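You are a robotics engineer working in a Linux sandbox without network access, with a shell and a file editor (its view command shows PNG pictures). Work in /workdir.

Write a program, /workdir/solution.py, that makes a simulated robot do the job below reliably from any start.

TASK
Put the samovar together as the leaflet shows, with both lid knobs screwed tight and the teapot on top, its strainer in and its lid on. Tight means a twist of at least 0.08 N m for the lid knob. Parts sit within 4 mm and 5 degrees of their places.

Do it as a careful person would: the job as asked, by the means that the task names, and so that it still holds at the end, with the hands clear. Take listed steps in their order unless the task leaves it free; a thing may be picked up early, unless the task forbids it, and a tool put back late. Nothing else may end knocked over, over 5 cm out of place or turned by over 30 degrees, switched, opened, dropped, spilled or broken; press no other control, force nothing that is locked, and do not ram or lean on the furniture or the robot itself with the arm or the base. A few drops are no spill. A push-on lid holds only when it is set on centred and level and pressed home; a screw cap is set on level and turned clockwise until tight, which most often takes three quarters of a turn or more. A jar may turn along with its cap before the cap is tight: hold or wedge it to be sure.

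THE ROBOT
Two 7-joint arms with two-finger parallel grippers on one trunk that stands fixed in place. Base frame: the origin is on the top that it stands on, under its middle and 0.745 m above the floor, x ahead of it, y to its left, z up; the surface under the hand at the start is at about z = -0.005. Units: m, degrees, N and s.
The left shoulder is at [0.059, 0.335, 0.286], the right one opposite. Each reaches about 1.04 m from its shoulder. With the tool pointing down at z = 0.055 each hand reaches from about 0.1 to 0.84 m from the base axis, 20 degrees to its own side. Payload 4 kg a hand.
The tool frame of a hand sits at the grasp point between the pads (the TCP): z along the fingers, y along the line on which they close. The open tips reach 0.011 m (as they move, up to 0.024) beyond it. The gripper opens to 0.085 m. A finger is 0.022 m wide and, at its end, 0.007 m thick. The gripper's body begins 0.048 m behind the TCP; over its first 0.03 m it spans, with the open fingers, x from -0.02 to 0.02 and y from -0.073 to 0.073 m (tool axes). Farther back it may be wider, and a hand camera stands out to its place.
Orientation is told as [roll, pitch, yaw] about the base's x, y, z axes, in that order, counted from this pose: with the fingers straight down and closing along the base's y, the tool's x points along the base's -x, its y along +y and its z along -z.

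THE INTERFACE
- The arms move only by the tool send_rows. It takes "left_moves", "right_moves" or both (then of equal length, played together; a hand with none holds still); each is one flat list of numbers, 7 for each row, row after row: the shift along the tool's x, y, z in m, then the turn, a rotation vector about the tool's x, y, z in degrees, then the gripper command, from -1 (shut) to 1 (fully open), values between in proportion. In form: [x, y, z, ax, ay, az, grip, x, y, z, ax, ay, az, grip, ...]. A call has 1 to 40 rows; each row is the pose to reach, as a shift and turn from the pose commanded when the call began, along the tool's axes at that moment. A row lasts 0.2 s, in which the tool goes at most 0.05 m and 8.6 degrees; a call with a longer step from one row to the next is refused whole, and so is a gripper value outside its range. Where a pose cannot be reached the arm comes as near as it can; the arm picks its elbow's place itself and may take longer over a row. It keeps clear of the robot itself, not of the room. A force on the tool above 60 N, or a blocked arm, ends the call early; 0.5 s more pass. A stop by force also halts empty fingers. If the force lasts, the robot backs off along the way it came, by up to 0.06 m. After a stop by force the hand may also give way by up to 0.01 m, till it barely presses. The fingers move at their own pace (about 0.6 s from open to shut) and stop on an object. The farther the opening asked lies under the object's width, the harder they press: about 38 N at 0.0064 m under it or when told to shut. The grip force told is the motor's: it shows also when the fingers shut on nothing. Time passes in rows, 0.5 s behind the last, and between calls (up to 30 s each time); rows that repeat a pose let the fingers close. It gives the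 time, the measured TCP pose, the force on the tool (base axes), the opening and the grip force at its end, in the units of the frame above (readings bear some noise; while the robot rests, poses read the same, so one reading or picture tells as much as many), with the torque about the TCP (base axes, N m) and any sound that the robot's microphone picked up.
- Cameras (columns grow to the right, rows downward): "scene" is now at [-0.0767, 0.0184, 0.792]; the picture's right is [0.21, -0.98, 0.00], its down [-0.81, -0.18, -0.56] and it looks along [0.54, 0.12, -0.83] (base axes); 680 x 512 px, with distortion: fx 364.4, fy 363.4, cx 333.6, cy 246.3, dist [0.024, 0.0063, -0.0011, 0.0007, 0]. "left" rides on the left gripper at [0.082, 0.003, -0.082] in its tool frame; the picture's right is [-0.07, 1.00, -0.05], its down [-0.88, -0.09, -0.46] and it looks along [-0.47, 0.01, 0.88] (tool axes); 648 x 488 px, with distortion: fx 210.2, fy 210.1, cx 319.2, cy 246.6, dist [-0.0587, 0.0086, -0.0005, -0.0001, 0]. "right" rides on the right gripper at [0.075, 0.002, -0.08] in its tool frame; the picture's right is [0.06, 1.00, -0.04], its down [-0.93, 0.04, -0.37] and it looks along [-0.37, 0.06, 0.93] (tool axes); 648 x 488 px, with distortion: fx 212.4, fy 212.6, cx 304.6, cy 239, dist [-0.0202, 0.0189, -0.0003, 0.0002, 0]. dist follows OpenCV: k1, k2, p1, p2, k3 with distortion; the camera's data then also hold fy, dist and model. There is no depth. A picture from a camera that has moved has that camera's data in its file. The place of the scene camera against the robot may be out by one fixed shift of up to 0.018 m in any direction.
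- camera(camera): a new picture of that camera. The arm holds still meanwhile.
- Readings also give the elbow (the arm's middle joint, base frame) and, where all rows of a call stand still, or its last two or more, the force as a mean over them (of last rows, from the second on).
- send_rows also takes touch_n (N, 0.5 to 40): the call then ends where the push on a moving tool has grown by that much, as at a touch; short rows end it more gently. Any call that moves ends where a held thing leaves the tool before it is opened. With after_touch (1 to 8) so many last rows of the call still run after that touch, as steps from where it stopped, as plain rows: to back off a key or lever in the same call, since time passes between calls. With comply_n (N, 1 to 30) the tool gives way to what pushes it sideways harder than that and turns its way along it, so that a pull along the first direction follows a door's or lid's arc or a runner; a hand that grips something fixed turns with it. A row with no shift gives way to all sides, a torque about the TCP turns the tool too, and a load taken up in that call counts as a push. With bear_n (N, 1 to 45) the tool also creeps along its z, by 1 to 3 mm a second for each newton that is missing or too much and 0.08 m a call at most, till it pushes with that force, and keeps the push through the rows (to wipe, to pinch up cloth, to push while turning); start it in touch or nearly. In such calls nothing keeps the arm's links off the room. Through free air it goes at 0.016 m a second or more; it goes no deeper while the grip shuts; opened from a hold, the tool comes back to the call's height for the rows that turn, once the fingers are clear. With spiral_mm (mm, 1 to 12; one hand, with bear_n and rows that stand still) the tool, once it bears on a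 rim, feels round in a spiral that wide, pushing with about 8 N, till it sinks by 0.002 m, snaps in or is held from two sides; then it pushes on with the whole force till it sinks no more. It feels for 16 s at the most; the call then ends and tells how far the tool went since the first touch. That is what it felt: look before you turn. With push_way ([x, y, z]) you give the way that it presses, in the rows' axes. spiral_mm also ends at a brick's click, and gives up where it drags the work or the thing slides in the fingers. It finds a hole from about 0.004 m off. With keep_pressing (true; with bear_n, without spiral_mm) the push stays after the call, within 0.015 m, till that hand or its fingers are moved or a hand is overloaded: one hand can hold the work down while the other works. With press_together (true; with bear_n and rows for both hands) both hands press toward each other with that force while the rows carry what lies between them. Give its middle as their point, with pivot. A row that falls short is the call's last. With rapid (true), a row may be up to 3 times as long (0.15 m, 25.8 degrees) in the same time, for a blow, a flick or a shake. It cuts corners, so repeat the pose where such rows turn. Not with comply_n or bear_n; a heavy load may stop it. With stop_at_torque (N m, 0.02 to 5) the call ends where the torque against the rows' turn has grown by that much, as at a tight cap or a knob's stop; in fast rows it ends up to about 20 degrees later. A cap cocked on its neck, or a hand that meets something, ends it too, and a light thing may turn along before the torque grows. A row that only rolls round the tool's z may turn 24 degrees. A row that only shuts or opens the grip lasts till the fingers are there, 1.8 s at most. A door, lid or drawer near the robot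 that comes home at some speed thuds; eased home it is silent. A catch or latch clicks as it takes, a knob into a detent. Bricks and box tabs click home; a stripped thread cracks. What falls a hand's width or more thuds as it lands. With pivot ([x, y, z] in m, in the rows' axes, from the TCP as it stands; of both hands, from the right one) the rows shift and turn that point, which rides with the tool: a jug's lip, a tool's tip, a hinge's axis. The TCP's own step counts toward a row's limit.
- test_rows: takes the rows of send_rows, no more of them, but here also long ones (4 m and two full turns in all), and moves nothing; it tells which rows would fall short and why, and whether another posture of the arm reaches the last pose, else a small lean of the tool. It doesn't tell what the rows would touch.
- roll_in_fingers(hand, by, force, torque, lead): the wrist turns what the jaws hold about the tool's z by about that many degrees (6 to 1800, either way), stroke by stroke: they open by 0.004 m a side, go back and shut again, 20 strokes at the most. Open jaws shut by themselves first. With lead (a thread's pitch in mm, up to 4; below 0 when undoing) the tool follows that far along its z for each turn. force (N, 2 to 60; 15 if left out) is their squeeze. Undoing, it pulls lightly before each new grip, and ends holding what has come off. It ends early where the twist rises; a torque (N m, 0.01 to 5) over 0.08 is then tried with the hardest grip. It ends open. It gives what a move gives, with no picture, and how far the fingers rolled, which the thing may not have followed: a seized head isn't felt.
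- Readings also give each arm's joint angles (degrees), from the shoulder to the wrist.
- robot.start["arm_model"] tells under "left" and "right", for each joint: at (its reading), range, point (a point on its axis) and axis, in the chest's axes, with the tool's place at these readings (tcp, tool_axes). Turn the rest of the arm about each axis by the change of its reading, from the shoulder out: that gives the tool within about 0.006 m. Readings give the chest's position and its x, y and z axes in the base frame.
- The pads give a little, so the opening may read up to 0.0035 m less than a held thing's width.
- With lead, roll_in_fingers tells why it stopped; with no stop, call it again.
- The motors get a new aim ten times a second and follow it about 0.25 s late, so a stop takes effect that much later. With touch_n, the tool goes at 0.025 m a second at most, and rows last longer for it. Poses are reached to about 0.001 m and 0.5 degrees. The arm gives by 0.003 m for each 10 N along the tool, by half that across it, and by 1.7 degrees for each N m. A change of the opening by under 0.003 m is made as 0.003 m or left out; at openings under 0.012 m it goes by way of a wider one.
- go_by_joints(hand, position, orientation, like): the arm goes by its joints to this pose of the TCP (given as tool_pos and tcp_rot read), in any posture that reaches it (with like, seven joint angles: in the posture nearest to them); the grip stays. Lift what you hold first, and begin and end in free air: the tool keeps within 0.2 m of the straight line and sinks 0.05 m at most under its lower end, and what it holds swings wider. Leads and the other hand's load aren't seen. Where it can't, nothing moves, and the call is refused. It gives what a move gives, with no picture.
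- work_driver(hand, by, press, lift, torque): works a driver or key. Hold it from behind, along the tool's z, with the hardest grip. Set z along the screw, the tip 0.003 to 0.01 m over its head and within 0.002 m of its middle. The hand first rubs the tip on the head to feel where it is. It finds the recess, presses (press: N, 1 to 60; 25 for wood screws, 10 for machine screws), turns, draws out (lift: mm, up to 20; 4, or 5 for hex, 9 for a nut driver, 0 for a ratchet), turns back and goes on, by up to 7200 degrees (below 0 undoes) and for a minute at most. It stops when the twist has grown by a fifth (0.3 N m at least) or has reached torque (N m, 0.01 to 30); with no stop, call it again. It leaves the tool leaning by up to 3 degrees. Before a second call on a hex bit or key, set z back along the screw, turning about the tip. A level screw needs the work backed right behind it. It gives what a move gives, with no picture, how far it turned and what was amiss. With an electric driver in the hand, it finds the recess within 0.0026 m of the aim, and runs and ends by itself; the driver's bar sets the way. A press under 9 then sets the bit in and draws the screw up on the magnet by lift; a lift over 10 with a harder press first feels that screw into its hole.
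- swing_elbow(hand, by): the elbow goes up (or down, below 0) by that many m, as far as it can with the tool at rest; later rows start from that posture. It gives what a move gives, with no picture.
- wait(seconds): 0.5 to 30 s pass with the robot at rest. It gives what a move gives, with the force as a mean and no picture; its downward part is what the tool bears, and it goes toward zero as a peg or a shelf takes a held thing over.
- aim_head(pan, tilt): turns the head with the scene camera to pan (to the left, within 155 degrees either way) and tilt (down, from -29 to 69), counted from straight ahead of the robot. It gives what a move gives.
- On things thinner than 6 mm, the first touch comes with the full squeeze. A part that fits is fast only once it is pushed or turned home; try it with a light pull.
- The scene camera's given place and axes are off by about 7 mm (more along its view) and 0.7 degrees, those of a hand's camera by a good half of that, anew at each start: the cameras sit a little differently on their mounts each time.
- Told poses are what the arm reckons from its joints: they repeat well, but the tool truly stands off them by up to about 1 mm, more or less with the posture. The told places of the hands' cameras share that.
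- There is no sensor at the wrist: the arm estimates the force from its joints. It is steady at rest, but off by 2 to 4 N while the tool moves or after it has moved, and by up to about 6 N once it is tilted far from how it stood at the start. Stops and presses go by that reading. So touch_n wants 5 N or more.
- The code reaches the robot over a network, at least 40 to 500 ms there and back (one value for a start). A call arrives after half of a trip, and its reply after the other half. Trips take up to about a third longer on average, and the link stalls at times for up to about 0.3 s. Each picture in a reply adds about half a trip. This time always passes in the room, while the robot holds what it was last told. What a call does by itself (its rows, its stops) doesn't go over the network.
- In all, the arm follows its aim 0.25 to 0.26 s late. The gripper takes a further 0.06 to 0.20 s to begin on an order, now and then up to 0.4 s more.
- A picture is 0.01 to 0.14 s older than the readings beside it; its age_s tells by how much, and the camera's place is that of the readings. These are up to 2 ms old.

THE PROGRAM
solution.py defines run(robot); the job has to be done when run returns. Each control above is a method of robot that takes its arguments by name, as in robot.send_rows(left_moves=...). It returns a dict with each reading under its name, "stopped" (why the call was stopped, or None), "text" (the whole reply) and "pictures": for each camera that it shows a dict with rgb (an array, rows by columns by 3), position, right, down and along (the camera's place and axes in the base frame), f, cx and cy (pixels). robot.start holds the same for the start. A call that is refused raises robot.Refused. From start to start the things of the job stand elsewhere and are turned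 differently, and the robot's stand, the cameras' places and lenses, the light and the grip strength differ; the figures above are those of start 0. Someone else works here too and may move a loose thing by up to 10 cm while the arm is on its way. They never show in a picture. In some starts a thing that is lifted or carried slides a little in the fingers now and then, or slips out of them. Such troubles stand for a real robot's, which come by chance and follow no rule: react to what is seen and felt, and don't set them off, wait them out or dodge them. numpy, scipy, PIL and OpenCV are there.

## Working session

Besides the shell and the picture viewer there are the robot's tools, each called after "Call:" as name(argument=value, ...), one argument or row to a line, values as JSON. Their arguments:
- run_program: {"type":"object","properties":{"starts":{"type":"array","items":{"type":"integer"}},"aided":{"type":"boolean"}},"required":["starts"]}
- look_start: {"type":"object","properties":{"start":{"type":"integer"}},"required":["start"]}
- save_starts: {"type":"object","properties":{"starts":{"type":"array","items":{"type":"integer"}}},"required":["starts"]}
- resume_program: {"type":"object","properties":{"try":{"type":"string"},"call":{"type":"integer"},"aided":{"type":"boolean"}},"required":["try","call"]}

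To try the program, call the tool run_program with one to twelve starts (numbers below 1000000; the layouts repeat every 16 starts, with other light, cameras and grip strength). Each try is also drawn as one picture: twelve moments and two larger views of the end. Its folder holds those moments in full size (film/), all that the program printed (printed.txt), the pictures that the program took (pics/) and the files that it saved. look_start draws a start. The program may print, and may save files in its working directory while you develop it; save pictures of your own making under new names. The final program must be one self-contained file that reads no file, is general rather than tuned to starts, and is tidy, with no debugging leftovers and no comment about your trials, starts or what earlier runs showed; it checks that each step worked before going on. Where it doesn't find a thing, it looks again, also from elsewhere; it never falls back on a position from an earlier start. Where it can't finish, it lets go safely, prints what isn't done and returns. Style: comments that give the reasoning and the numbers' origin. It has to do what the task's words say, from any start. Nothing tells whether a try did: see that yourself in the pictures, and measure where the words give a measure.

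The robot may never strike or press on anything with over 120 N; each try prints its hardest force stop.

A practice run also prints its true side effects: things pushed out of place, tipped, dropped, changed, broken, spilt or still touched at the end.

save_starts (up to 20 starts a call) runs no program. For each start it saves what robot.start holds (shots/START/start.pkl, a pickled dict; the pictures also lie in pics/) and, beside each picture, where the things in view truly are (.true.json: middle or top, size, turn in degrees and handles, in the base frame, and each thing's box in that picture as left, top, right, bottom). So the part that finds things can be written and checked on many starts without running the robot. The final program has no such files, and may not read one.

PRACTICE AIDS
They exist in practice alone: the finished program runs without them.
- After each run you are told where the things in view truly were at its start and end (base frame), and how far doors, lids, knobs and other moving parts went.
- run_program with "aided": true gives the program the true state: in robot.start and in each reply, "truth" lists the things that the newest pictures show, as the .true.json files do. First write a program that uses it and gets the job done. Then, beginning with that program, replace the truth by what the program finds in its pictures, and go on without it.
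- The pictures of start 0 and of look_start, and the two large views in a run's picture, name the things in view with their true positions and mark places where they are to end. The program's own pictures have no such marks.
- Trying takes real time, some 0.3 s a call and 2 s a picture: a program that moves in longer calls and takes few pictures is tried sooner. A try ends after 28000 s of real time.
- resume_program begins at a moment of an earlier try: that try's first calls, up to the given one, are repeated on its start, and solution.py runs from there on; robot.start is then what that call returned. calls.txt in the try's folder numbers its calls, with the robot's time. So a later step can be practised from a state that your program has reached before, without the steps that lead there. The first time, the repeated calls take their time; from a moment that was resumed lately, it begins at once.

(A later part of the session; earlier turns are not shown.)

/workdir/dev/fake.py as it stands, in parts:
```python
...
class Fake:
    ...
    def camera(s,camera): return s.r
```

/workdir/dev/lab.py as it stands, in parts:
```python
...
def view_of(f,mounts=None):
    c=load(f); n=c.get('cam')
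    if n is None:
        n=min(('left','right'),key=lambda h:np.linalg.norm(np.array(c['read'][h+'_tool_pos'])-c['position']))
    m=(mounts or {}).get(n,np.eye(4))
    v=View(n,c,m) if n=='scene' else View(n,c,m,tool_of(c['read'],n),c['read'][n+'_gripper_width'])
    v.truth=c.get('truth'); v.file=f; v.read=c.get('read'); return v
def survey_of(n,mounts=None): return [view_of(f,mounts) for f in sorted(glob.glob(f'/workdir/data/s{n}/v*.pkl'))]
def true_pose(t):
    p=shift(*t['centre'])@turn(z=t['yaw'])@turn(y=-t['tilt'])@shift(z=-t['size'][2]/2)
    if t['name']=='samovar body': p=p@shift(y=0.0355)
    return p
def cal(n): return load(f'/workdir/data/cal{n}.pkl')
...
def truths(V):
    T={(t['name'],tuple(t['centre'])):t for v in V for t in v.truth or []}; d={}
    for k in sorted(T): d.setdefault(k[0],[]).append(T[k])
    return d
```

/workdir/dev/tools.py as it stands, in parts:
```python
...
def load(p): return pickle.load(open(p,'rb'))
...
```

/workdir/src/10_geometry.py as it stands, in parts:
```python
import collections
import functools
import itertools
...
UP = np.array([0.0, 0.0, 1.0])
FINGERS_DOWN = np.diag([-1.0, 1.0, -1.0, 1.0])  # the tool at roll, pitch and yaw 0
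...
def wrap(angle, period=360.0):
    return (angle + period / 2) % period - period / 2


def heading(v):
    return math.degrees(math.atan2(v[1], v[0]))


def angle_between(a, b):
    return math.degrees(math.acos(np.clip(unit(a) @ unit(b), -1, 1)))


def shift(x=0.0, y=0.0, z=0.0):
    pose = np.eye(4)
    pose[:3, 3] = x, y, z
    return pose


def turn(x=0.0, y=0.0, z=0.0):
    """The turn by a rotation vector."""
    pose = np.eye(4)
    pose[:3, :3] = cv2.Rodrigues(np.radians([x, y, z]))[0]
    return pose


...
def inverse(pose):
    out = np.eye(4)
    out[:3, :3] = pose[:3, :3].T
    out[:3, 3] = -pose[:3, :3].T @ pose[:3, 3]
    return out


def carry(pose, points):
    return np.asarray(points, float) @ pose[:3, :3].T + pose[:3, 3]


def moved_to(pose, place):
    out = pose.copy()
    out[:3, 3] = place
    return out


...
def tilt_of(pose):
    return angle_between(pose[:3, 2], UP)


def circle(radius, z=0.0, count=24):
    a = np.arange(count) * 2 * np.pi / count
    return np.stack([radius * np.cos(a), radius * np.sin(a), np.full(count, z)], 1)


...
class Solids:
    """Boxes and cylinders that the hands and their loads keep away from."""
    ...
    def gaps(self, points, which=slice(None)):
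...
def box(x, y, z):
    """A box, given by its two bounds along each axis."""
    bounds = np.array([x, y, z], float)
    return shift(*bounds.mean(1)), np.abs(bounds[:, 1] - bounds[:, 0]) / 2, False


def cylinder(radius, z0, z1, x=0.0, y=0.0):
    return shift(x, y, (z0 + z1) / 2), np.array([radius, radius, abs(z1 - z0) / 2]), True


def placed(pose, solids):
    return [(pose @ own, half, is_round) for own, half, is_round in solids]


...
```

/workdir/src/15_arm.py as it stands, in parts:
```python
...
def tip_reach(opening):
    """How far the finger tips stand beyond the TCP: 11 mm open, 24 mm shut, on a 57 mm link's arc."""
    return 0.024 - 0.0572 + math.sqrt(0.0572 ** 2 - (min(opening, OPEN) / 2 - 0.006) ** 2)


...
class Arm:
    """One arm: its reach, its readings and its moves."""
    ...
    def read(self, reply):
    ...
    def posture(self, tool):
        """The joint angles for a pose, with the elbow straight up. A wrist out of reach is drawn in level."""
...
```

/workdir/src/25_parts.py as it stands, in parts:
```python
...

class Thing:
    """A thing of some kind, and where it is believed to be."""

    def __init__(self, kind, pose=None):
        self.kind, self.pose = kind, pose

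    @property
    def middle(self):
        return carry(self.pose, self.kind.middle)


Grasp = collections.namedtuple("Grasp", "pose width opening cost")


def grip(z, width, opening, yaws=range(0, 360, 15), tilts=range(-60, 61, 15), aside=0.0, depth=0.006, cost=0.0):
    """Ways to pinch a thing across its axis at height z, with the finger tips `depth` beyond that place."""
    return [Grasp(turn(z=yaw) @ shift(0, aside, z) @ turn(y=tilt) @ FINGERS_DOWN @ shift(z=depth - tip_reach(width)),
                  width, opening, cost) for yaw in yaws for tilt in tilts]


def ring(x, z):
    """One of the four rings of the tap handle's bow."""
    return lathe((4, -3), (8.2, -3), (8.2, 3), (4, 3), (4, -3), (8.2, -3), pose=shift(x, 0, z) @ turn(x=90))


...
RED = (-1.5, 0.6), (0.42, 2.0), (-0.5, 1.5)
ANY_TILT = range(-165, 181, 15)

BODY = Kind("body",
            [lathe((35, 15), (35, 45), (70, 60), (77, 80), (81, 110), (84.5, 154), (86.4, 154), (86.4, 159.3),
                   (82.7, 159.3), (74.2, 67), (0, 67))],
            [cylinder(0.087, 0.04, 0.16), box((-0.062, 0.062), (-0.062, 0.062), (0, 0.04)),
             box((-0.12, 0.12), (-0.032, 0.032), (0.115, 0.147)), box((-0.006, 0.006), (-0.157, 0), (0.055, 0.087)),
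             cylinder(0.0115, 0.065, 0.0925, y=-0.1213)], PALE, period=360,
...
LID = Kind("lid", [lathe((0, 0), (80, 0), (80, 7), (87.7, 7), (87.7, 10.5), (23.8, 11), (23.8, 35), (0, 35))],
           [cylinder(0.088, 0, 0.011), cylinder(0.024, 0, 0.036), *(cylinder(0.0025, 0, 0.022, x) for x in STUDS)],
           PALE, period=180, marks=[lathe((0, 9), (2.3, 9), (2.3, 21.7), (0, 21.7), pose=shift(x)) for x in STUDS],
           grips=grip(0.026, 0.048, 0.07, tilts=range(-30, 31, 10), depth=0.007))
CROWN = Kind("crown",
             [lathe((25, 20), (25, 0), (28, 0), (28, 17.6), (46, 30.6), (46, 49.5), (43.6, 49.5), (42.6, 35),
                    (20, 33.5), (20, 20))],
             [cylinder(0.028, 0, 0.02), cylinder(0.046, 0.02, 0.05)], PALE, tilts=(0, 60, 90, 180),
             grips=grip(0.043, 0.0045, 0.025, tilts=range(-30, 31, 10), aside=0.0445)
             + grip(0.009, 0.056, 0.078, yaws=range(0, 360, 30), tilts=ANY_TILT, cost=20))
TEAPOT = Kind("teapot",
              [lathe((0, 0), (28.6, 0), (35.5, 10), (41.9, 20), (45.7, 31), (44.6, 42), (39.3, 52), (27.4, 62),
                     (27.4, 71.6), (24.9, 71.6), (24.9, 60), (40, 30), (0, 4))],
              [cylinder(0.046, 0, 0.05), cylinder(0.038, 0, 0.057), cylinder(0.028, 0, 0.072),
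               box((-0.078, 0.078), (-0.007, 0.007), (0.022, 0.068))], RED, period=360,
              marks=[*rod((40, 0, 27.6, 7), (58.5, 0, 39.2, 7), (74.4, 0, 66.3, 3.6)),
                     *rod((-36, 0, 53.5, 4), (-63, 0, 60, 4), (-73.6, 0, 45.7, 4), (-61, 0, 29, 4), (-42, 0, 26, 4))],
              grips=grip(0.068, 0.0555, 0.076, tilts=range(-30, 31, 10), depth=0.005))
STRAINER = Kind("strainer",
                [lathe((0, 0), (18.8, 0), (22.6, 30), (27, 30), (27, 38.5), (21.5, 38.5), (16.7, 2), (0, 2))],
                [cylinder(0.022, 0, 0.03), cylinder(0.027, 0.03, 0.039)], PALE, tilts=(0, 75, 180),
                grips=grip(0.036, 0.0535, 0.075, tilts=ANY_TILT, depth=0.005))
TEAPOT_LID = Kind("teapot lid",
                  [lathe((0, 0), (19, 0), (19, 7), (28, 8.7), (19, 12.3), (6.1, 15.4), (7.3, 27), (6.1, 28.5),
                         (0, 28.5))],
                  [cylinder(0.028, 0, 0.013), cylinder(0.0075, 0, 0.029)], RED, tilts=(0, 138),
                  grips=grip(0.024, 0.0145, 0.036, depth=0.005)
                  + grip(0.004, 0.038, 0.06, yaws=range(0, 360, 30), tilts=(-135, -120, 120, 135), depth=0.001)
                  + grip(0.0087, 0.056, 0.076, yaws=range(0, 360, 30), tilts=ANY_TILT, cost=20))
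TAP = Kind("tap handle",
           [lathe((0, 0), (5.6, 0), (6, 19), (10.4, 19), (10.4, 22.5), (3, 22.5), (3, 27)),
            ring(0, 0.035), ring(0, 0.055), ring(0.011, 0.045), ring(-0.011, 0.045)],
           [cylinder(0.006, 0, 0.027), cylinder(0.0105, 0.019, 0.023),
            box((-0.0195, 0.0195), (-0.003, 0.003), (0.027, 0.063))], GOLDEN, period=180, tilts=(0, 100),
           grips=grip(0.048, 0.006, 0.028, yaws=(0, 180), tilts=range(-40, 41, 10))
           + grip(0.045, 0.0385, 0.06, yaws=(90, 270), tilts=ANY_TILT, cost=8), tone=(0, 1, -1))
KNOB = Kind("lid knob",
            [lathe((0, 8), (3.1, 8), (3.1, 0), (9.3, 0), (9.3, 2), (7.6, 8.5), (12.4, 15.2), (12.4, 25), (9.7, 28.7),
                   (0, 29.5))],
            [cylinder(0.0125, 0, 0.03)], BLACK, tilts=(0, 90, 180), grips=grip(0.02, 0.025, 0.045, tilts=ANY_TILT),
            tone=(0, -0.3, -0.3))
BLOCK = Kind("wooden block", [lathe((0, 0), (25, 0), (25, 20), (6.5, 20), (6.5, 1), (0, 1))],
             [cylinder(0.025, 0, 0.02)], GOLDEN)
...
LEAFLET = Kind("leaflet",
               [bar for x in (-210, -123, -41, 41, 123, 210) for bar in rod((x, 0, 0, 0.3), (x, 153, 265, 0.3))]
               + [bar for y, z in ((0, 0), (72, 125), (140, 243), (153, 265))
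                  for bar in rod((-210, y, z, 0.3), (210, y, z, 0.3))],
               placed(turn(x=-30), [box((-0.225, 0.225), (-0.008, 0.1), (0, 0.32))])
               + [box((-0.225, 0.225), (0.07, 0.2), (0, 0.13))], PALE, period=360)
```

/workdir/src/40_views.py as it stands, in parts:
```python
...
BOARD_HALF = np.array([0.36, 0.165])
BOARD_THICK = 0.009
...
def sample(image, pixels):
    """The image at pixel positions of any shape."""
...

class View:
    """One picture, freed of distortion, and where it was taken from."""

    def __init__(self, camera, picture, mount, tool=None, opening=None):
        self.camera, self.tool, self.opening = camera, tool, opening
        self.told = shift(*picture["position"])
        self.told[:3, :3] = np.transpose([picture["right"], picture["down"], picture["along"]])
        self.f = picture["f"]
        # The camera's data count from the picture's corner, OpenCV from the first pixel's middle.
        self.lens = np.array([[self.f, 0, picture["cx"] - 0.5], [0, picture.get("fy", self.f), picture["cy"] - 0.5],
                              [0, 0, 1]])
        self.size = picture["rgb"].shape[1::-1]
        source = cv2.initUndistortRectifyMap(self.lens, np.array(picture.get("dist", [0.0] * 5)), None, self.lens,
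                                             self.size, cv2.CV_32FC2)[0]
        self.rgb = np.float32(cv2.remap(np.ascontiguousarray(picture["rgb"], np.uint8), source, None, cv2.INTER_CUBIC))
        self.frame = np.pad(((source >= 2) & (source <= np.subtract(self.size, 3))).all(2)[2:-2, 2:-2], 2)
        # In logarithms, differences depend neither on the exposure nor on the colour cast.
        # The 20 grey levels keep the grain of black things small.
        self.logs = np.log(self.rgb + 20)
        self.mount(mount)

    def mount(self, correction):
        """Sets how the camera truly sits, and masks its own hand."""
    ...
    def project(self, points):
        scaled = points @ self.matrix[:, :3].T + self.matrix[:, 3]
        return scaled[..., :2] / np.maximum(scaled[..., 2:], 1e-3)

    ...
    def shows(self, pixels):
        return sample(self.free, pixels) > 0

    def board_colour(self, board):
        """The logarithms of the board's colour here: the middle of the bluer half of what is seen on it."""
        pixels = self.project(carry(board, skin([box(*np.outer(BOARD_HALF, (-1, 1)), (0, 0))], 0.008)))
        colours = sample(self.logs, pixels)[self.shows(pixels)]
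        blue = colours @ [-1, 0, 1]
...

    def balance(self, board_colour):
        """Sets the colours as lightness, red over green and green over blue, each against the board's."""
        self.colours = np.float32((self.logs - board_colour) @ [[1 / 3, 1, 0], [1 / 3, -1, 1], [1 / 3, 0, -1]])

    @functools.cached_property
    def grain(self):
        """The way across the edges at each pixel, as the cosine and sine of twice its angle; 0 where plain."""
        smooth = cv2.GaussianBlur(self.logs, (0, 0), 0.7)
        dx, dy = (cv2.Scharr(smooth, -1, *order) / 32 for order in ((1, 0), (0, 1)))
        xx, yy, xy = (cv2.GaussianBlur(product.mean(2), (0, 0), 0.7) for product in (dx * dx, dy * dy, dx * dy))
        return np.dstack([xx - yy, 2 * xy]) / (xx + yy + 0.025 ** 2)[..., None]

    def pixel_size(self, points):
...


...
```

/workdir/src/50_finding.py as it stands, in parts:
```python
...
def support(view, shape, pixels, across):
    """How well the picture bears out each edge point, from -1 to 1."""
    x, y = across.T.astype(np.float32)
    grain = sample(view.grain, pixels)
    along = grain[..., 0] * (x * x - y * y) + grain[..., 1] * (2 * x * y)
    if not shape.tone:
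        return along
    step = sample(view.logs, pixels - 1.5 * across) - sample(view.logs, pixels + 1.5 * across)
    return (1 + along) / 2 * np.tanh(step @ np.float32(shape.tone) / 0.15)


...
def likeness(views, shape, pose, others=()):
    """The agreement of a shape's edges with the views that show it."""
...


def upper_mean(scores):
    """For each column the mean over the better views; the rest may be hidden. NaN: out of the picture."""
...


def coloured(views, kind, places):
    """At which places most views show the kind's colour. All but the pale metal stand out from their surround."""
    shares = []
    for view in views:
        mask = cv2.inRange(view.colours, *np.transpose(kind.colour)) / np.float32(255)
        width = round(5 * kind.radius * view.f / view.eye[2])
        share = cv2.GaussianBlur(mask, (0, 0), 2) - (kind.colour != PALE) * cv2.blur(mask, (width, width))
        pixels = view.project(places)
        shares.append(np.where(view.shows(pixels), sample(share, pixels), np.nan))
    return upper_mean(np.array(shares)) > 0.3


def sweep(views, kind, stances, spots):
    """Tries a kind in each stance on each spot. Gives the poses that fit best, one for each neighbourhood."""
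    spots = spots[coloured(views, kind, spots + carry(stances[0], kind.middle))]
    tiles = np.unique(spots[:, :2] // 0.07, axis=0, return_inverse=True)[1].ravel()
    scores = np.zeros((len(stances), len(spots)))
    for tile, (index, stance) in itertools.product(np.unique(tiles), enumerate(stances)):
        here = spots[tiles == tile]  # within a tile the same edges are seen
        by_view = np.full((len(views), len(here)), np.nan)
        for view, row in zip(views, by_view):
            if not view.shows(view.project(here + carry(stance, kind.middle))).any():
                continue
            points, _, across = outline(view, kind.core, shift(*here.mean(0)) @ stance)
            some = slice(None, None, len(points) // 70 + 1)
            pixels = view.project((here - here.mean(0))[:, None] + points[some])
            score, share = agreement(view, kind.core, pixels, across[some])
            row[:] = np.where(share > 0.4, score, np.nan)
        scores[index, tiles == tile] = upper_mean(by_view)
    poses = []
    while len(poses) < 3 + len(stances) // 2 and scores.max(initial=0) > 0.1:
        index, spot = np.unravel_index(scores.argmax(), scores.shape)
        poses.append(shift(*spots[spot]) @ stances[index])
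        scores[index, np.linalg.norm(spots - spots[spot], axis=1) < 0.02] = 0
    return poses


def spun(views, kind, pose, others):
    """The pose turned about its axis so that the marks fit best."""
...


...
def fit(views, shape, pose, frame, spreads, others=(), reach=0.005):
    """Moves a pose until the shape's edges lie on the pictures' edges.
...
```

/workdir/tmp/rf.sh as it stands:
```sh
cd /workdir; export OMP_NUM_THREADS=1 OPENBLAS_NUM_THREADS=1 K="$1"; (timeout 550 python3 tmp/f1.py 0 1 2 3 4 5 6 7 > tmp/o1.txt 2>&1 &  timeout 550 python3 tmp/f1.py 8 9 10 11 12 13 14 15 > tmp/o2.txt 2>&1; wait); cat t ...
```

```bash
cd /workdir && python3 - <<'E'
exec(open('/workdir/dev/lab.py').read())
from fake import Fake
for n in (0,5,11):
    F=Fake(n); A={h:Arm(F,h) for h in('left','right')}
    for f in sorted(glob.glob(f'data/s{n}/v*.pkl'))[1:]:
        c=load(f); a=A[c['cam']]; a.read(c['read']); print(n,a.name[0],a.posture(a.pose).round().astype(int),(a.joints*a.signs).round().astype(int))
E
grep -c . runs/014_start14/calls.txt; sed -n 95,112p runs/015_start14/calls.txt | cut -c1-80
```

```text
0 l [-40  17   0  93   0  36   0] [-22  19 -25  92  16  37 -13]
0 l [ -3  46   0  45 -33 108 111] [ 13  54 -55  44   4 103  91]
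0 l [ -50   23    0   71   10   87 -152] [ -52   23    4   71    8   87 -151]
0 l [ -82   34    0   69   30  102 -122] [ -77   34   -8   68   33  103 -125]
0 l [-37   1   0  99   0  82   0] [-19   2 -18  99   1  82   0]
0 r [ 17  -3   0 116   0  32   0] [ -3  -2  19 116   2  32  -2]
0 r [ 69  48   0  42 -34 109 110] [ 72  48  -8  42 -28 107 107]
0 r [  31   26    0   68   10   89 -152] [   2   36   57   66  -19   90 -130]
0 r [  13   45    0   47   33  107 -112] [ -2  52  48  46   1 102 -95]
0 r [ 68  46   0  30   0 105   0] [ 64  48  19  29 -14 106   5]
5 l [-43  18   0  91   0  37   0] [-34  19 -13  91   8  37  -6]
5 l [ -7  47   0  43 -33 109 110] [  5  52 -40  42  -7 104  97]
5 l [ -54   25    0   69   10   88 -152] [ -64   25   18   70    3   88 -146]
5 l [ -85   34    0   67   30  102 -122] [ -89   34    6   67   27  101 -119]
5 l [-43   2   0  99   0  82   0] [-41   2  -2  98   0  82   0]
5 r [ 15  -6   0 119  -1  33   1] [ 23  -7  -8 119  -3  34   3]
5 r [ 69  43   0  51 -33 106 114] [ 80  44 -28  52 -17 102 104]
5 r [  29   21    0   74   10   87 -153] [   8   25   34   73   -3   86 -142]
5 r [  11   41    0   56   32  105 -116] [   0   43   25   55   18  101 -107]
5 r [ 69  40   0  42   0 100   0] [ 68  40   3  42  -2 100   1]
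11 l [-41  17   0  92   0  36   0] [-176  -28  115   94   45   45  -33]
11 l [ -4  46   0  45 -33 108 111] [-162  -66   86   47   35  108   76]
11 l [-39   1   0  99   0  82   0] [-151  -37   68  101   33   96  -46]
11 r [ 16  -4   0 117   0  33   0] [ 13  -4   3 117   0  33   0]
11 r [ 69  46   0  45 -33 108 111] [ 79  47 -28  46 -16 104 102]
11 r [  30   24    0   70   10   88 -152] [  10   28   37   69   -6   88 -139]
11 r [  13   43    0   51   32  106 -113] [   2   46   28   50   15  102 -103]
11 r [ 69  44   0  34   0 104   0] [ 67  44   4  34  -3 104   1]
142
95 249.3 s send_rows
96 252.2 s send_rows
97 254.4 s send_rows
98 256.1 s send_rows
99 256.5 s camera
100 260.0 s send_rows
101 262.0 s send_rows
102 263.7 s send_rows
103 266.6 s send_rows
104 268.9 s send_rows
105 270.4 s send_rows
106 270.8 s camera
107 273.7 s send_rows
108 275.9 s send_rows
109 277.4 s send_rows
110 280.4 s send_rows
111 282.6 s send_rows
112 284.1 s send_rows
```

```bash
cd /workdir && df -h . | tail -1; ls runs/015_start14/pics | head -4; bash tmp/rf.sh leaflet | cut -c1-70 | sed -n '4p;6p;13p'; python3 - <<'E'
exec(open('/workdir/dev/lab.py').read())
for n in (0,5,9):
    B,M,_=cal(n); V=survey_of(n,M)
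    print(n,[(v.camera[0],float(v.board_colour(B).mean().round(2))) for v in V])
B,M,_=cal(14)
print([(v.camera[0],round(float(v.board_colour(B).mean()),2)) for v in [view_of(f,M) for f in sorted(glob.glob('runs/007_start14/*_pre.pkl'))]+survey_of(14,M)])
E
```

```text
/dev/vda        252G  2.2G   79G   3% /
108_right.json
108_right.png
114_right.json
114_right.png
3 13.5+6.2s 0.54[ 2.4 0.1 -0.7] a1 y-0.2 0.44[-0.9 -9.1 3.1] a1 y1.0
5 13.0+5.2s 0.56[1. 0.6 1.2] a2 y-0.3 0.42x76
12 12.1+5.8s 0.61[1.6 1. 1.7] a1 y-0.4 0.52x89
0 [('s', 4.730000019073486), ('l', 4.699999809265137), ('l', 4.730000019073486), ('l', 4.659999847412109), ('l', 4.699999809265137), ('l', 4.670000076293945), ('r', 4.78000020980835), ('r', 4.78000020980835), ('r', 4.739999771118164), ('r', 4.800000190734863), ('r', 4.820000171661377)]
5 [('s', 4.809999942779541), ('l', 5.099999904632568), ('l', 5.0), ('l', 4.949999809265137), ('l', 4.909999847412109), ('l', 4.929999828338623), ('r', 4.869999885559082), ('r', 4.739999771118164), ('r', 4.889999866485596), ('r', 4.960000038146973), ('r', 4.869999885559082)]
9 [('s', 4.619999885559082), ('l', 4.659999847412109), ('l', 4.670000076293945), ('l', 4.619999885559082), ('l', 4.550000190734863), ('l', 4.570000171661377), ('r', 4.75), ('r', 4.760000228881836), ('r', 4.760000228881836), ('r', 4.760000228881836), ('r', 4.840000152587891)]
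[('r', 4.68), ('r', 4.79), ('r', 4.66), ('r', 4.79), ('l', 4.66), ('s', 4.71), ('l', 4.68), ('l', 4.62), ('l', 4.66), ('l', 4.69), ('l', 4.66), ('r', 4.75), ('r', 4.78), ('r', 4.76), ('r', 4.79), ('r', 4.77)]
```

```bash
cd /workdir && python3 - <<'E'
s=open('src/40_views.py').read()
s=s.replace('''    def balance(self, board_colour):
        """Sets the colours as lightness, red over green and green over blue, each against the board's."""
        self.colours = np.float32((self.logs - board_colour) @ [[1 / 3, 1, 0], [1 / 3, -1, 1], [1 / 3, 0, -1]])

    @functools.cached_property
    def grain(self):
        """The way across the edges at each pixel, as the cosine and sine of twice its angle; 0 where plain."""
        smooth = cv2.GaussianBlur(self.logs, (0, 0), 0.7)
        dx, dy = (cv2.Scharr(smooth, -1, *order) / 32 for order in ((1, 0), (0, 1)))
        xx, yy, xy = (cv2.GaussianBlur(product.mean(2), (0, 0), 0.7) for product in (dx * dx, dy * dy, dx * dy))
        return np.dstack([xx - yy, 2 * xy]) / (xx + yy + 0.025 ** 2)[..., None]
''','''    def softened(self, blur):
        """The same view with edges that are felt from `blur` times as far."""
        soft = copy.copy(self)
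        if blur > 1:
            soft.blur, soft.grain = blur, grain_of(self.logs, blur)
        return soft
''')
s=s.replace('''class View:''','''def grain_of(image, blur):
    """The way across the edges at each pixel, as the cosine and sine of twice its angle; 0 where plain."""
    smooth = functools.partial(cv2.GaussianBlur, ksize=(0, 0), sigmaX=0.7 * blur)
    dx, dy = (cv2.Scharr(smooth(image), -1, *order, scale=blur / 32) for order in ((1, 0), (0, 1)))
    xx, yy, xy = (smooth(product.mean(2)) for product in (dx * dx, dy * dy, dx * dy))
    return np.dstack([xx - yy, 2 * xy]) / (xx + yy + 0.025 ** 2)[..., None]  # 2.5 % a pixel is above the noise


class View:''').replace("        self.mount(mount)\n","        self.blur, self.grain = 1, grain_of(self.logs, 1)\n        self.mount(mount)\n")
open('src/40_views.py','w').write(s)

s=open('src/10_geometry.py').read()
s=s.replace("import functools","import copy\nimport functools").replace('''def circle(''','''def levelled(pose):
    return shift(*pose[:3, 3]) @ turn(z=heading(pose[:, 0]))


def circle(''')
open('src/10_geometry.py','w').write(s)

s=open('src/50_finding.py').read()
a=s.index("def coloured"); b=s.index("def sweep")
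s=s[:a]+s[b:]
s=s.replace("    spots = spots[coloured(views, kind, spots + carry(stances[0], kind.middle))]\n","")
s=s.replace("sample(view.logs, pixels - 1.5 * across) - sample(view.logs, pixels + 1.5 * across)","np.subtract(*(sample(view.logs, pixels + side * view.blur * across) for side in (-1.5, 1.5)))")
s=s.replace("while len(poses) < 3 + len(stances) // 2 and","while len(poses) < 2 + len(stances) // 3 and")
open('src/50_finding.py','w').write(s)

s=open('src/25_parts.py').read()
a=s.index("def grip("); b=s.index("def ring")
s=s[:a]+'''def grip(z, width, yaws=range(0, 360, 15), tilts=range(-165, 181, 15), aside=0.0, depth=0.005, cost=0.0):
    """Ways to pinch a thing across its axis at height z, with the finger tips `depth` beyond that place.

    Slanted pads may also take it off their middle, which keeps their lower corners off the table.
    """
    return [Grasp(turn(z=yaw) @ shift(0, aside, z) @ turn(y=tilt) @ FINGERS_DOWN
                  @ shift(off, 0, depth - tip_reach(width)), width, cost + 500 * abs(off))
            for yaw in yaws for tilt in tilts for off in ((0, -0.004, 0.004) if tilt % 90 == 45 else (0,))]


'''+s[b:]
s=s.replace('"pose width opening cost"','"pose width cost"').replace("ANY_TILT = range(-165, 181, 15)\n","")
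s=s.replace("grip(0.026, 0.048, 0.07, tilts","grip(0.026, 0.048, tilts")
s=s.replace("""             [cylinder(0.028, 0, 0.02), cylinder(0.046, 0.02, 0.05)], PALE, tilts=(0, 60, 90, 180),
             grips=grip(0.043, 0.0045, 0.025, tilts=range(-30, 31, 10), aside=0.0445)
             + grip(0.009, 0.056, 0.078, yaws=range(0, 360, 30), tilts=ANY_TILT, cost=20))""","""             [cylinder(0.028, 0, 0.02), cylinder(0.04, 0.02, 0.034), cylinder(0.046, 0.026, 0.034)]
             + [wall for yaw in range(0, 360, 30)
                for wall in placed(turn(z=yaw), [box((0.043, 0.046), (-0.012, 0.012), (0.034, 0.05))])],
             PALE, tilts=(0, 60, 90, 180),
             grips=grip(0.044, 0.0045, tilts=range(-30, 31, 10), aside=0.0445, depth=0.0065)
             + grip(0.009, 0.056, yaws=range(0, 360, 30), cost=20))""")
s=s.replace("grip(0.068, 0.0555, 0.076, tilts=range(-30, 31, 10), depth=0.005)","grip(0.068, 0.0555, tilts=(-15, -8, 0, 8, 15), depth=0.0055)")
s=s.replace("grip(0.036, 0.0535, 0.075, tilts=ANY_TILT, depth=0.005)","grip(0.036, 0.0535, depth=0.004)")
s=s.replace("""grip(0.024, 0.0145, 0.036, depth=0.005)
                  + grip(0.004, 0.038, 0.06, yaws=range(0, 360, 30), tilts=(-135, -120, 120, 135), depth=0.001)
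                  + grip(0.0087, 0.056, 0.076, yaws=range(0, 360, 30), tilts=ANY_TILT, cost=20))""","""grip(0.024, 0.0145, tilts=range(-60, 61, 15))
                  + grip(0.0087, 0.056, yaws=range(0, 360, 30), cost=20))""")
s=s.replace("""grip(0.048, 0.006, 0.028, yaws=(0, 180), tilts=range(-40, 41, 10))
           + grip(0.045, 0.0385, 0.06, yaws=(90, 270), tilts=ANY_TILT, cost=8), tone=(0, 1, -1))""","""grip(0.048, 0.006, yaws=(0, 180), tilts=range(-40, 41, 10))
           + grip(0.045, 0.0385, yaws=(90, 270), cost=15) + grip(0.021, 0.021, yaws=(90, 270), cost=25),
           tone=(0, 1, -1))""")
s=s.replace("""grips=grip(0.02, 0.025, 0.045, tilts=ANY_TILT),
            tone""","""grips=grip(0.02, 0.025), tone""")
s=s.replace("""        self.kind, self.pose = kind, pose
""","""        self.kind, self.pose = kind, pose
        self.views = []  # the close views taken since it was last moved
""")
s=s.replace('''

class Thing:''','''
    def stances(self, rest):
        """The turns about the vertical in which a search has to try one of the rests."""
        if 5 < tilt_of(rest) < 175:
            return [turn(z=yaw) @ rest for yaw in range(0, 360, 24)]
        return [turn(z=yaw) @ rest for yaw in range(0, self.period if self.period and not self.marks else 1, 30)]


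class Thing:''')
open('src/25_parts.py','w').write(s)
E
cat > src/60_scene.py <<'E'
# How far a pose may be out, along and about x, y and z: of a thing that lies flat, of one that may be
# propped up, and, in the tool's axes, of one between the pads, which leave it only to slide and to swivel.
FLAT = np.array([0.01, 0.01, 0.001, 0.3, 0.3, 20])
PROPPED = np.array([0.005, 0.005, 0.005, 12, 12, 12])
PINCHED = np.array([0.001, 0.0003, 0.002, 0.7, 3, 1.5])


class Scene:
    """The board and the things on and round it, as far as they are known."""

    def __init__(self, board, views, fixtures):
        self.board, self.fixtures = board, fixtures
        self.tints = {camera: np.median([view.board_colour(board) for view in views if view.camera == camera], 0)
                      for camera in {view.camera for view in views}}
        # Large things come first, so that no piece of them is taken for a small one.
        self.things = [Thing(kind) for kind in
                       (BODY, LEAFLET, LID, TEAPOT, CROWN, BLOCK, TEAPOT_LID, STRAINER, TAP, KNOB, KNOB)]
        (self.body, self.leaflet, self.lid, self.teapot, self.crown, _, self.teapot_lid, self.strainer, self.tap,
         *self.knobs) = self.things

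    def others(self, *without):
        """The things that may hide something."""
        return [thing for thing in self.things if thing.pose is not None and thing not in (self.leaflet, *without)]

    def floor(self):
        return placed(self.board, [box(*np.outer(BOARD_HALF, (-1, 1)), (-0.1, 0)),
                                   box((-2, 2), (-2, 2), (-0.2, -BOARD_THICK))])

    def obstacles(self, *without):
        """All that stands on the table. What lies outside the searched area counts as full up to 0.3 m."""
        known = self.leaflet.pose is not None
        solids = self.fixtures + placed(self.board, [box((-2, 2), (0.45 if known else 0.22, 2), (0, 0.3)),
                                                     box((-2, -0.7), (-2, 2), (0, 0.3))])
        for thing in self.others(*without) + [self.leaflet] * known:
            solids = solids + placed(thing.pose, thing.kind.solids)
        return solids

    def spots(self, middle, half, step):
        """A grid of places where a thing may lie: on the board, the table and the samovar's lid."""
        ticks = [np.arange(-h, h + step / 2, step) + at for h, at in zip(half, carry(inverse(self.board), middle))]
        grid = np.stack(np.meshgrid(*ticks, [0.0]), -1).reshape(-1, 3)
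        grid[(np.abs(grid[:, :2]) > BOARD_HALF).any(1), 2] = -BOARD_THICK
        spots = carry(self.board, grid)
        if self.lid.pose is not None:
            raised = spots * [1, 1, 0] + (self.lid.pose[2, 3] + 0.011) * UP
            spots = np.vstack([spots, raised[np.linalg.norm(raised - self.lid.middle, axis=1) < 0.085]])
        return spots

    def coloured(self, views, kind, places):
        """At which places most views show the kind's colour. All but pale metal stands out from its surround."""
        shares = []
        for view in views:
            colours = (view.logs - self.tints[view.camera]) @ np.float32([[1 / 3, 1, 0], [1 / 3, -1, 1], [1 / 3, 0, -1]])
            mask = cv2.inRange(colours, *np.transpose(kind.colour)) / np.float32(255)
            width = round(5 * kind.radius * view.f / view.eye[2])
            share = cv2.GaussianBlur(mask, (0, 0), 2) - (kind.colour != PALE) * cv2.blur(mask, (width, width))
            pixels = view.project(places)
            shares.append(np.where(view.shows(pixels), sample(share, pixels), np.nan))
        return upper_mean(np.array(shares)) > 0.3

    def best_of(self, thing, views, poses, least):
        """Fits each of the poses, and gives the thing the best one if its likeness is above `least`."""
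        kind, others = thing.kind, self.others(thing)

        def fitted(shape, pose, spreads, reach=0.005):
            pose = fit(views, shape, pose, shift(*carry(pose, kind.middle)), spreads, others, reach)
            return likeness(views, shape, pose, others), pose

        score, pose = max((fitted(kind.core, pose, FLAT) for pose in poses), key=lambda f: f[0], default=(0, None))
        if pose is None:
            return False
        spreads = FLAT
        inside = BOARD_HALF - np.abs(carry(inverse(self.board) @ pose, kind.middle)[:2])
        if kind.grips and abs(inside.min()) < kind.radius:  # it may lie propped on the board's edge
            propped = fitted(kind.core, fitted(kind.core, pose, PROPPED, 0.008)[1], PROPPED)
            if propped[0] > score + 0.015 and angle_between(propped[1][:3, 2], pose[:3, 2]) > 3:
                (score, pose), spreads = propped, PROPPED
        if score < least:
            return False
        thing.pose = fitted(kind.shape, spun(views, kind, pose, others), spreads)[1] if kind.marks else pose
        return True

    def search(self, thing, views, middle=None, half=(0.58, 0.33), shunned=()):
        """Looks for a thing in wide views, in the usual attitude first. Tells whether it was found."""
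        kind, thing.pose, thing.views = thing.kind, None, []
        if kind is LEAFLET:  # it stands behind the board and faces it
            spots = self.spots(carry(self.board, [0, 0.26, 0]), (0.5, 0.09), 0.006)
            stances = [moved_to(self.board, 0) @ turn(z=yaw) for yaw in range(-16, 17, 2)]
            return self.best_of(thing, views, sweep(views, kind, stances, spots), 0.4)
        spots = self.spots(self.board[:3, 3] if middle is None else middle, half, 0.004)
        taken = Solids(self.fixtures + [cylinder(0.01, -1, 1, *place[:2]) for place in shunned]
                       + [solid for other in self.others() for solid in placed(other.pose, other.kind.solids)])
        poses = []
        for rest in kind.rests:
            middle = carry(rest, kind.middle)
            free = spots[self.coloured(views, kind, spots + middle)]
            poses += sweep(views, kind, kind.stances(rest), free[taken.gaps(free + middle).min(0) > 0.005])
            if kind is not KNOB and self.best_of(thing, views, poses, 0.5):
                return True
        return self.best_of(thing, views, poses, 0.35)

    def take_stock(self, views):
        """Looks for all things that are missing. The body's tap tells the board's front from its back."""
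        for thing in self.things:
            if thing.pose is None and self.search(thing, views) and thing is self.body:
                self.board = self.board @ turn(z=180 * (thing.pose[:3, 1] @ self.board[:3, 1] < 0))

    def pin_down(self, thing, views):
        """Finds a thing's exact pose in close views, trying every attitude. Tells whether it is there."""
        middle, thing.pose = thing.middle, None
        soft = [view.softened(0.0012 / view.pixel_size(middle)) for view in views]
        spots = self.spots(middle, (0.03, 0.03), 0.0025)
        poses = [pose for rest in thing.kind.rests for pose in sweep(soft, thing.kind, thing.kind.stances(rest), spots)]
        return self.best_of(thing, views, poses, 0.4)
E
cat > tmp/f2.py <<'E'
exec(open('/workdir/dev/lab.py').read())
cv2.setNumThreads(1)
for n in map(int,sys.argv[1:]):
    B,M,_=cal(n); V=survey_of(n,M); T=truths(V); t0=time.time()
    S=Scene(B,V,[box((0,0.12),(y-0.06,y+0.06),(-0.1,0.35)) for y in(0.335,-0.335)]+[box((-0.15,0.085),(-0.06,0.06),(-0.1,0.13))])
    S.take_stock(V); txt=''
    for th in S.things:
        if th.pose is None: txt+=f' {th.kind.name} MISSING'; continue
        e,a,y=error(th.kind,th.pose,T)
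        if np.linalg.norm(e)>3.2 or abs(a)>5 or abs(y)>2.5: txt+=f' {th.kind.name}{e.round(1)} a{a:.0f} y{y:.0f}'
    print(n,'%.0fs'%(time.time()-t0),txt,flush=True)
    pickle.dump((S.board,S.tints,[t.pose for t in S.things]),open(f'/workdir/data/scene{n}.pkl','wb'))
E
cat >> dev/lab.py <<'E'
NAMES={'body':'samovar body','lid':'samovar lid','teapot':'dotted teapot','crown':'samovar crown','strainer':'tea strainer','leaflet':'samovar leaflet'}
def error(kind,P,T):
    ts=T[NAMES.get(kind.name,kind.name)]; off=shift(y=-0.0965*(kind.name=='leaflet'))
    mid=lambda t:carry(true_pose(t)@off,kind.middle)
    t=min(ts,key=lambda t:np.linalg.norm(mid(t)-carry(P,kind.middle)))
    return (carry(P,kind.middle)-mid(t))*1000,tilt_of(P)-t['tilt'],wrap(heading(P[:,0])-t['yaw'],kind.period) if kind.period else 0
E
export OMP_NUM_THREADS=1 OPENBLAS_NUM_THREADS=1; (timeout 550 python3 tmp/f2.py 0 1 2 3 4 5 6 7 > tmp/o1.txt 2>&1 &  timeout 550 python3 tmp/f2.py 8 9 10 11 12 13 14 15 > tmp/o2.txt 2>&1; wait); cat tmp/o1.txt tmp/o2.txt
```

```text
0 40s 
1 42s 
2 42s  tap handle[ 1.   0.9 -1.4] a0 y3
3 46s 
4 51s 
5 47s  leaflet[-37.7  68.2  -0.8] a1 y-1
6 48s 
7 60s 
8 53s 
9 38s  leaflet[ 2.6 -8.  -4.6] a1 y0
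10 39s 
11 33s 
12 43s 
13 40s 
14 43s 
15 49s 
```

```bash
cd /workdir && wc -l src/*.py && cat src/50_finding.py | sed -n 42,85p; export OMP_NUM_THREADS=1 OPENBLAS_NUM_THREADS=1; python3 - <<'E'
exec(open('/workdir/dev/lab.py').read())
n=5
B,M,_=cal(n); V=survey_of(n,M); T=truths(V); B,tints,P=load(f'data/scene{n}.pkl')
Q=true_pose(T['samovar leaflet'][0])@shift(y=-0.0965)
print((inverse(B)@Q)[:3,3],heading((inverse(B)@Q)[:,0]),(inverse(B)@P[1])[:3,3],likeness(V,LEAFLET.core,Q),likeness(V,LEAFLET.core,P[1]))
S=Scene(B,V,[])
for blur,step,dy in((1,0.006,2),(2,0.008,3)):
    t0=time.time(); U=[v.softened(blur) for v in V]
    C=sweep(U,LEAFLET,[moved_to(B,0)@turn(z=y) for y in range(-15,17,dy)],S.spots(carry(B,[0,0.26,0]),(0.5,0.09),step))
    print(blur,time.time()-t0,[((inverse(Q)@c)[:2,3]*1000).round().tolist()+[round(heading((inverse(Q)@c)[:,0]))] for c in C])
E
```

```text
  165 src/10_geometry.py
  193 src/15_arm.py
   87 src/20_shapes.py
  128 src/25_parts.py
  239 src/40_views.py
  124 src/50_finding.py
  114 src/60_scene.py
 1050 total
    """For each column the mean over the better views; the rest may be hidden. NaN: out of the picture."""
    wanted = np.maximum(np.ceil(0.6 * np.isfinite(scores).sum(0)), min(3, len(scores))).astype(int)
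    sums = np.nancumsum(-np.sort(-scores, axis=0), axis=0)
    return sums[wanted - 1, np.arange(len(wanted))] / wanted


def sweep(views, kind, stances, spots):
    """Tries a kind in each stance on each spot. Gives the poses that fit best, one for each neighbourhood."""
    tiles = np.unique(spots[:, :2] // 0.07, axis=0, return_inverse=True)[1].ravel()
    scores = np.zeros((len(stances), len(spots)))
    for tile, (index, stance) in itertools.product(np.unique(tiles), enumerate(stances)):
        here = spots[tiles == tile]  # within a tile the same edges are seen
        by_view = np.full((len(views), len(here)), np.nan)
        for view, row in zip(views, by_view):
            if not view.shows(view.project(here + carry(stance, kind.middle))).any():
                continue
            points, _, across = outline(view, kind.core, shift(*here.mean(0)) @ stance)
            some = slice(None, None, len(points) // 70 + 1)
            pixels = view.project((here - here.mean(0))[:, None] + points[some])
            score, share = agreement(view, kind.core, pixels, across[some])
            row[:] = np.where(share > 0.4, score, np.nan)
        scores[index, tiles == tile] = upper_mean(by_view)
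    poses = []
    while len(poses) < 2 + len(stances) // 3 and scores.max(initial=0) > 0.1:
        index, spot = np.unravel_index(scores.argmax(), scores.shape)
        poses.append(shift(*spots[spot]) @ stances[index])
        scores[index, np.linalg.norm(spots - spots[spot], axis=1) < 0.02] = 0
    return poses


def spun(views, kind, pose, others):
    """The pose turned about its axis so that the marks fit best."""
    step = 2.5 if kind is LID else 5  # the studs are thin
    return max((pose @ turn(z=yaw) for yaw in np.arange(0, kind.period, step)),
               key=lambda turned: likeness(views, kind.marks, turned, [*others, Thing(kind, turned)]))


def nearest_edges(view, shape, pixels, across, reach):
    """How many pixels across the picture's nearest clear edge lies, and how far it is trusted (0 to 1)."""
    steps = np.arange(-int(2 * reach) - 5, int(2 * reach) + 6) / 2
    along = across[:, ::-1] * [1, -1]
    lines = pixels[:, None] + steps[:, None] * across[:, None]
    colours = np.mean([sample(view.rgb, lines + side * along[:, None]) for side in (-1, 0, 1)], 0)
    slopes = 2 * np.linalg.norm(ndimage.gaussian_filter1d(colours, 1.2, axis=1, order=1), axis=2)
[-0.3111  0.2655 -0.009 ] -17.274152455600582 [-0.2366  0.2443 -0.0097] 0.5016606058000379 0.40120401378125753
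1 9.989249229431152 [[79.0, -0.0, 2], [58.0, 6.0, 2], [29.0, -3.0, 2], [79.0, -0.0, 4], [100.0, 13.0, 2], [158.0, 6.0, 2], [56.0, 12.0, 6]]
2 6.218523025512695 [[79.0, -0.0, 2], [8.0, -14.0, 2], [30.0, -7.0, 2], [15.0, -12.0, 5], [51.0, 8.0, 2]]
```

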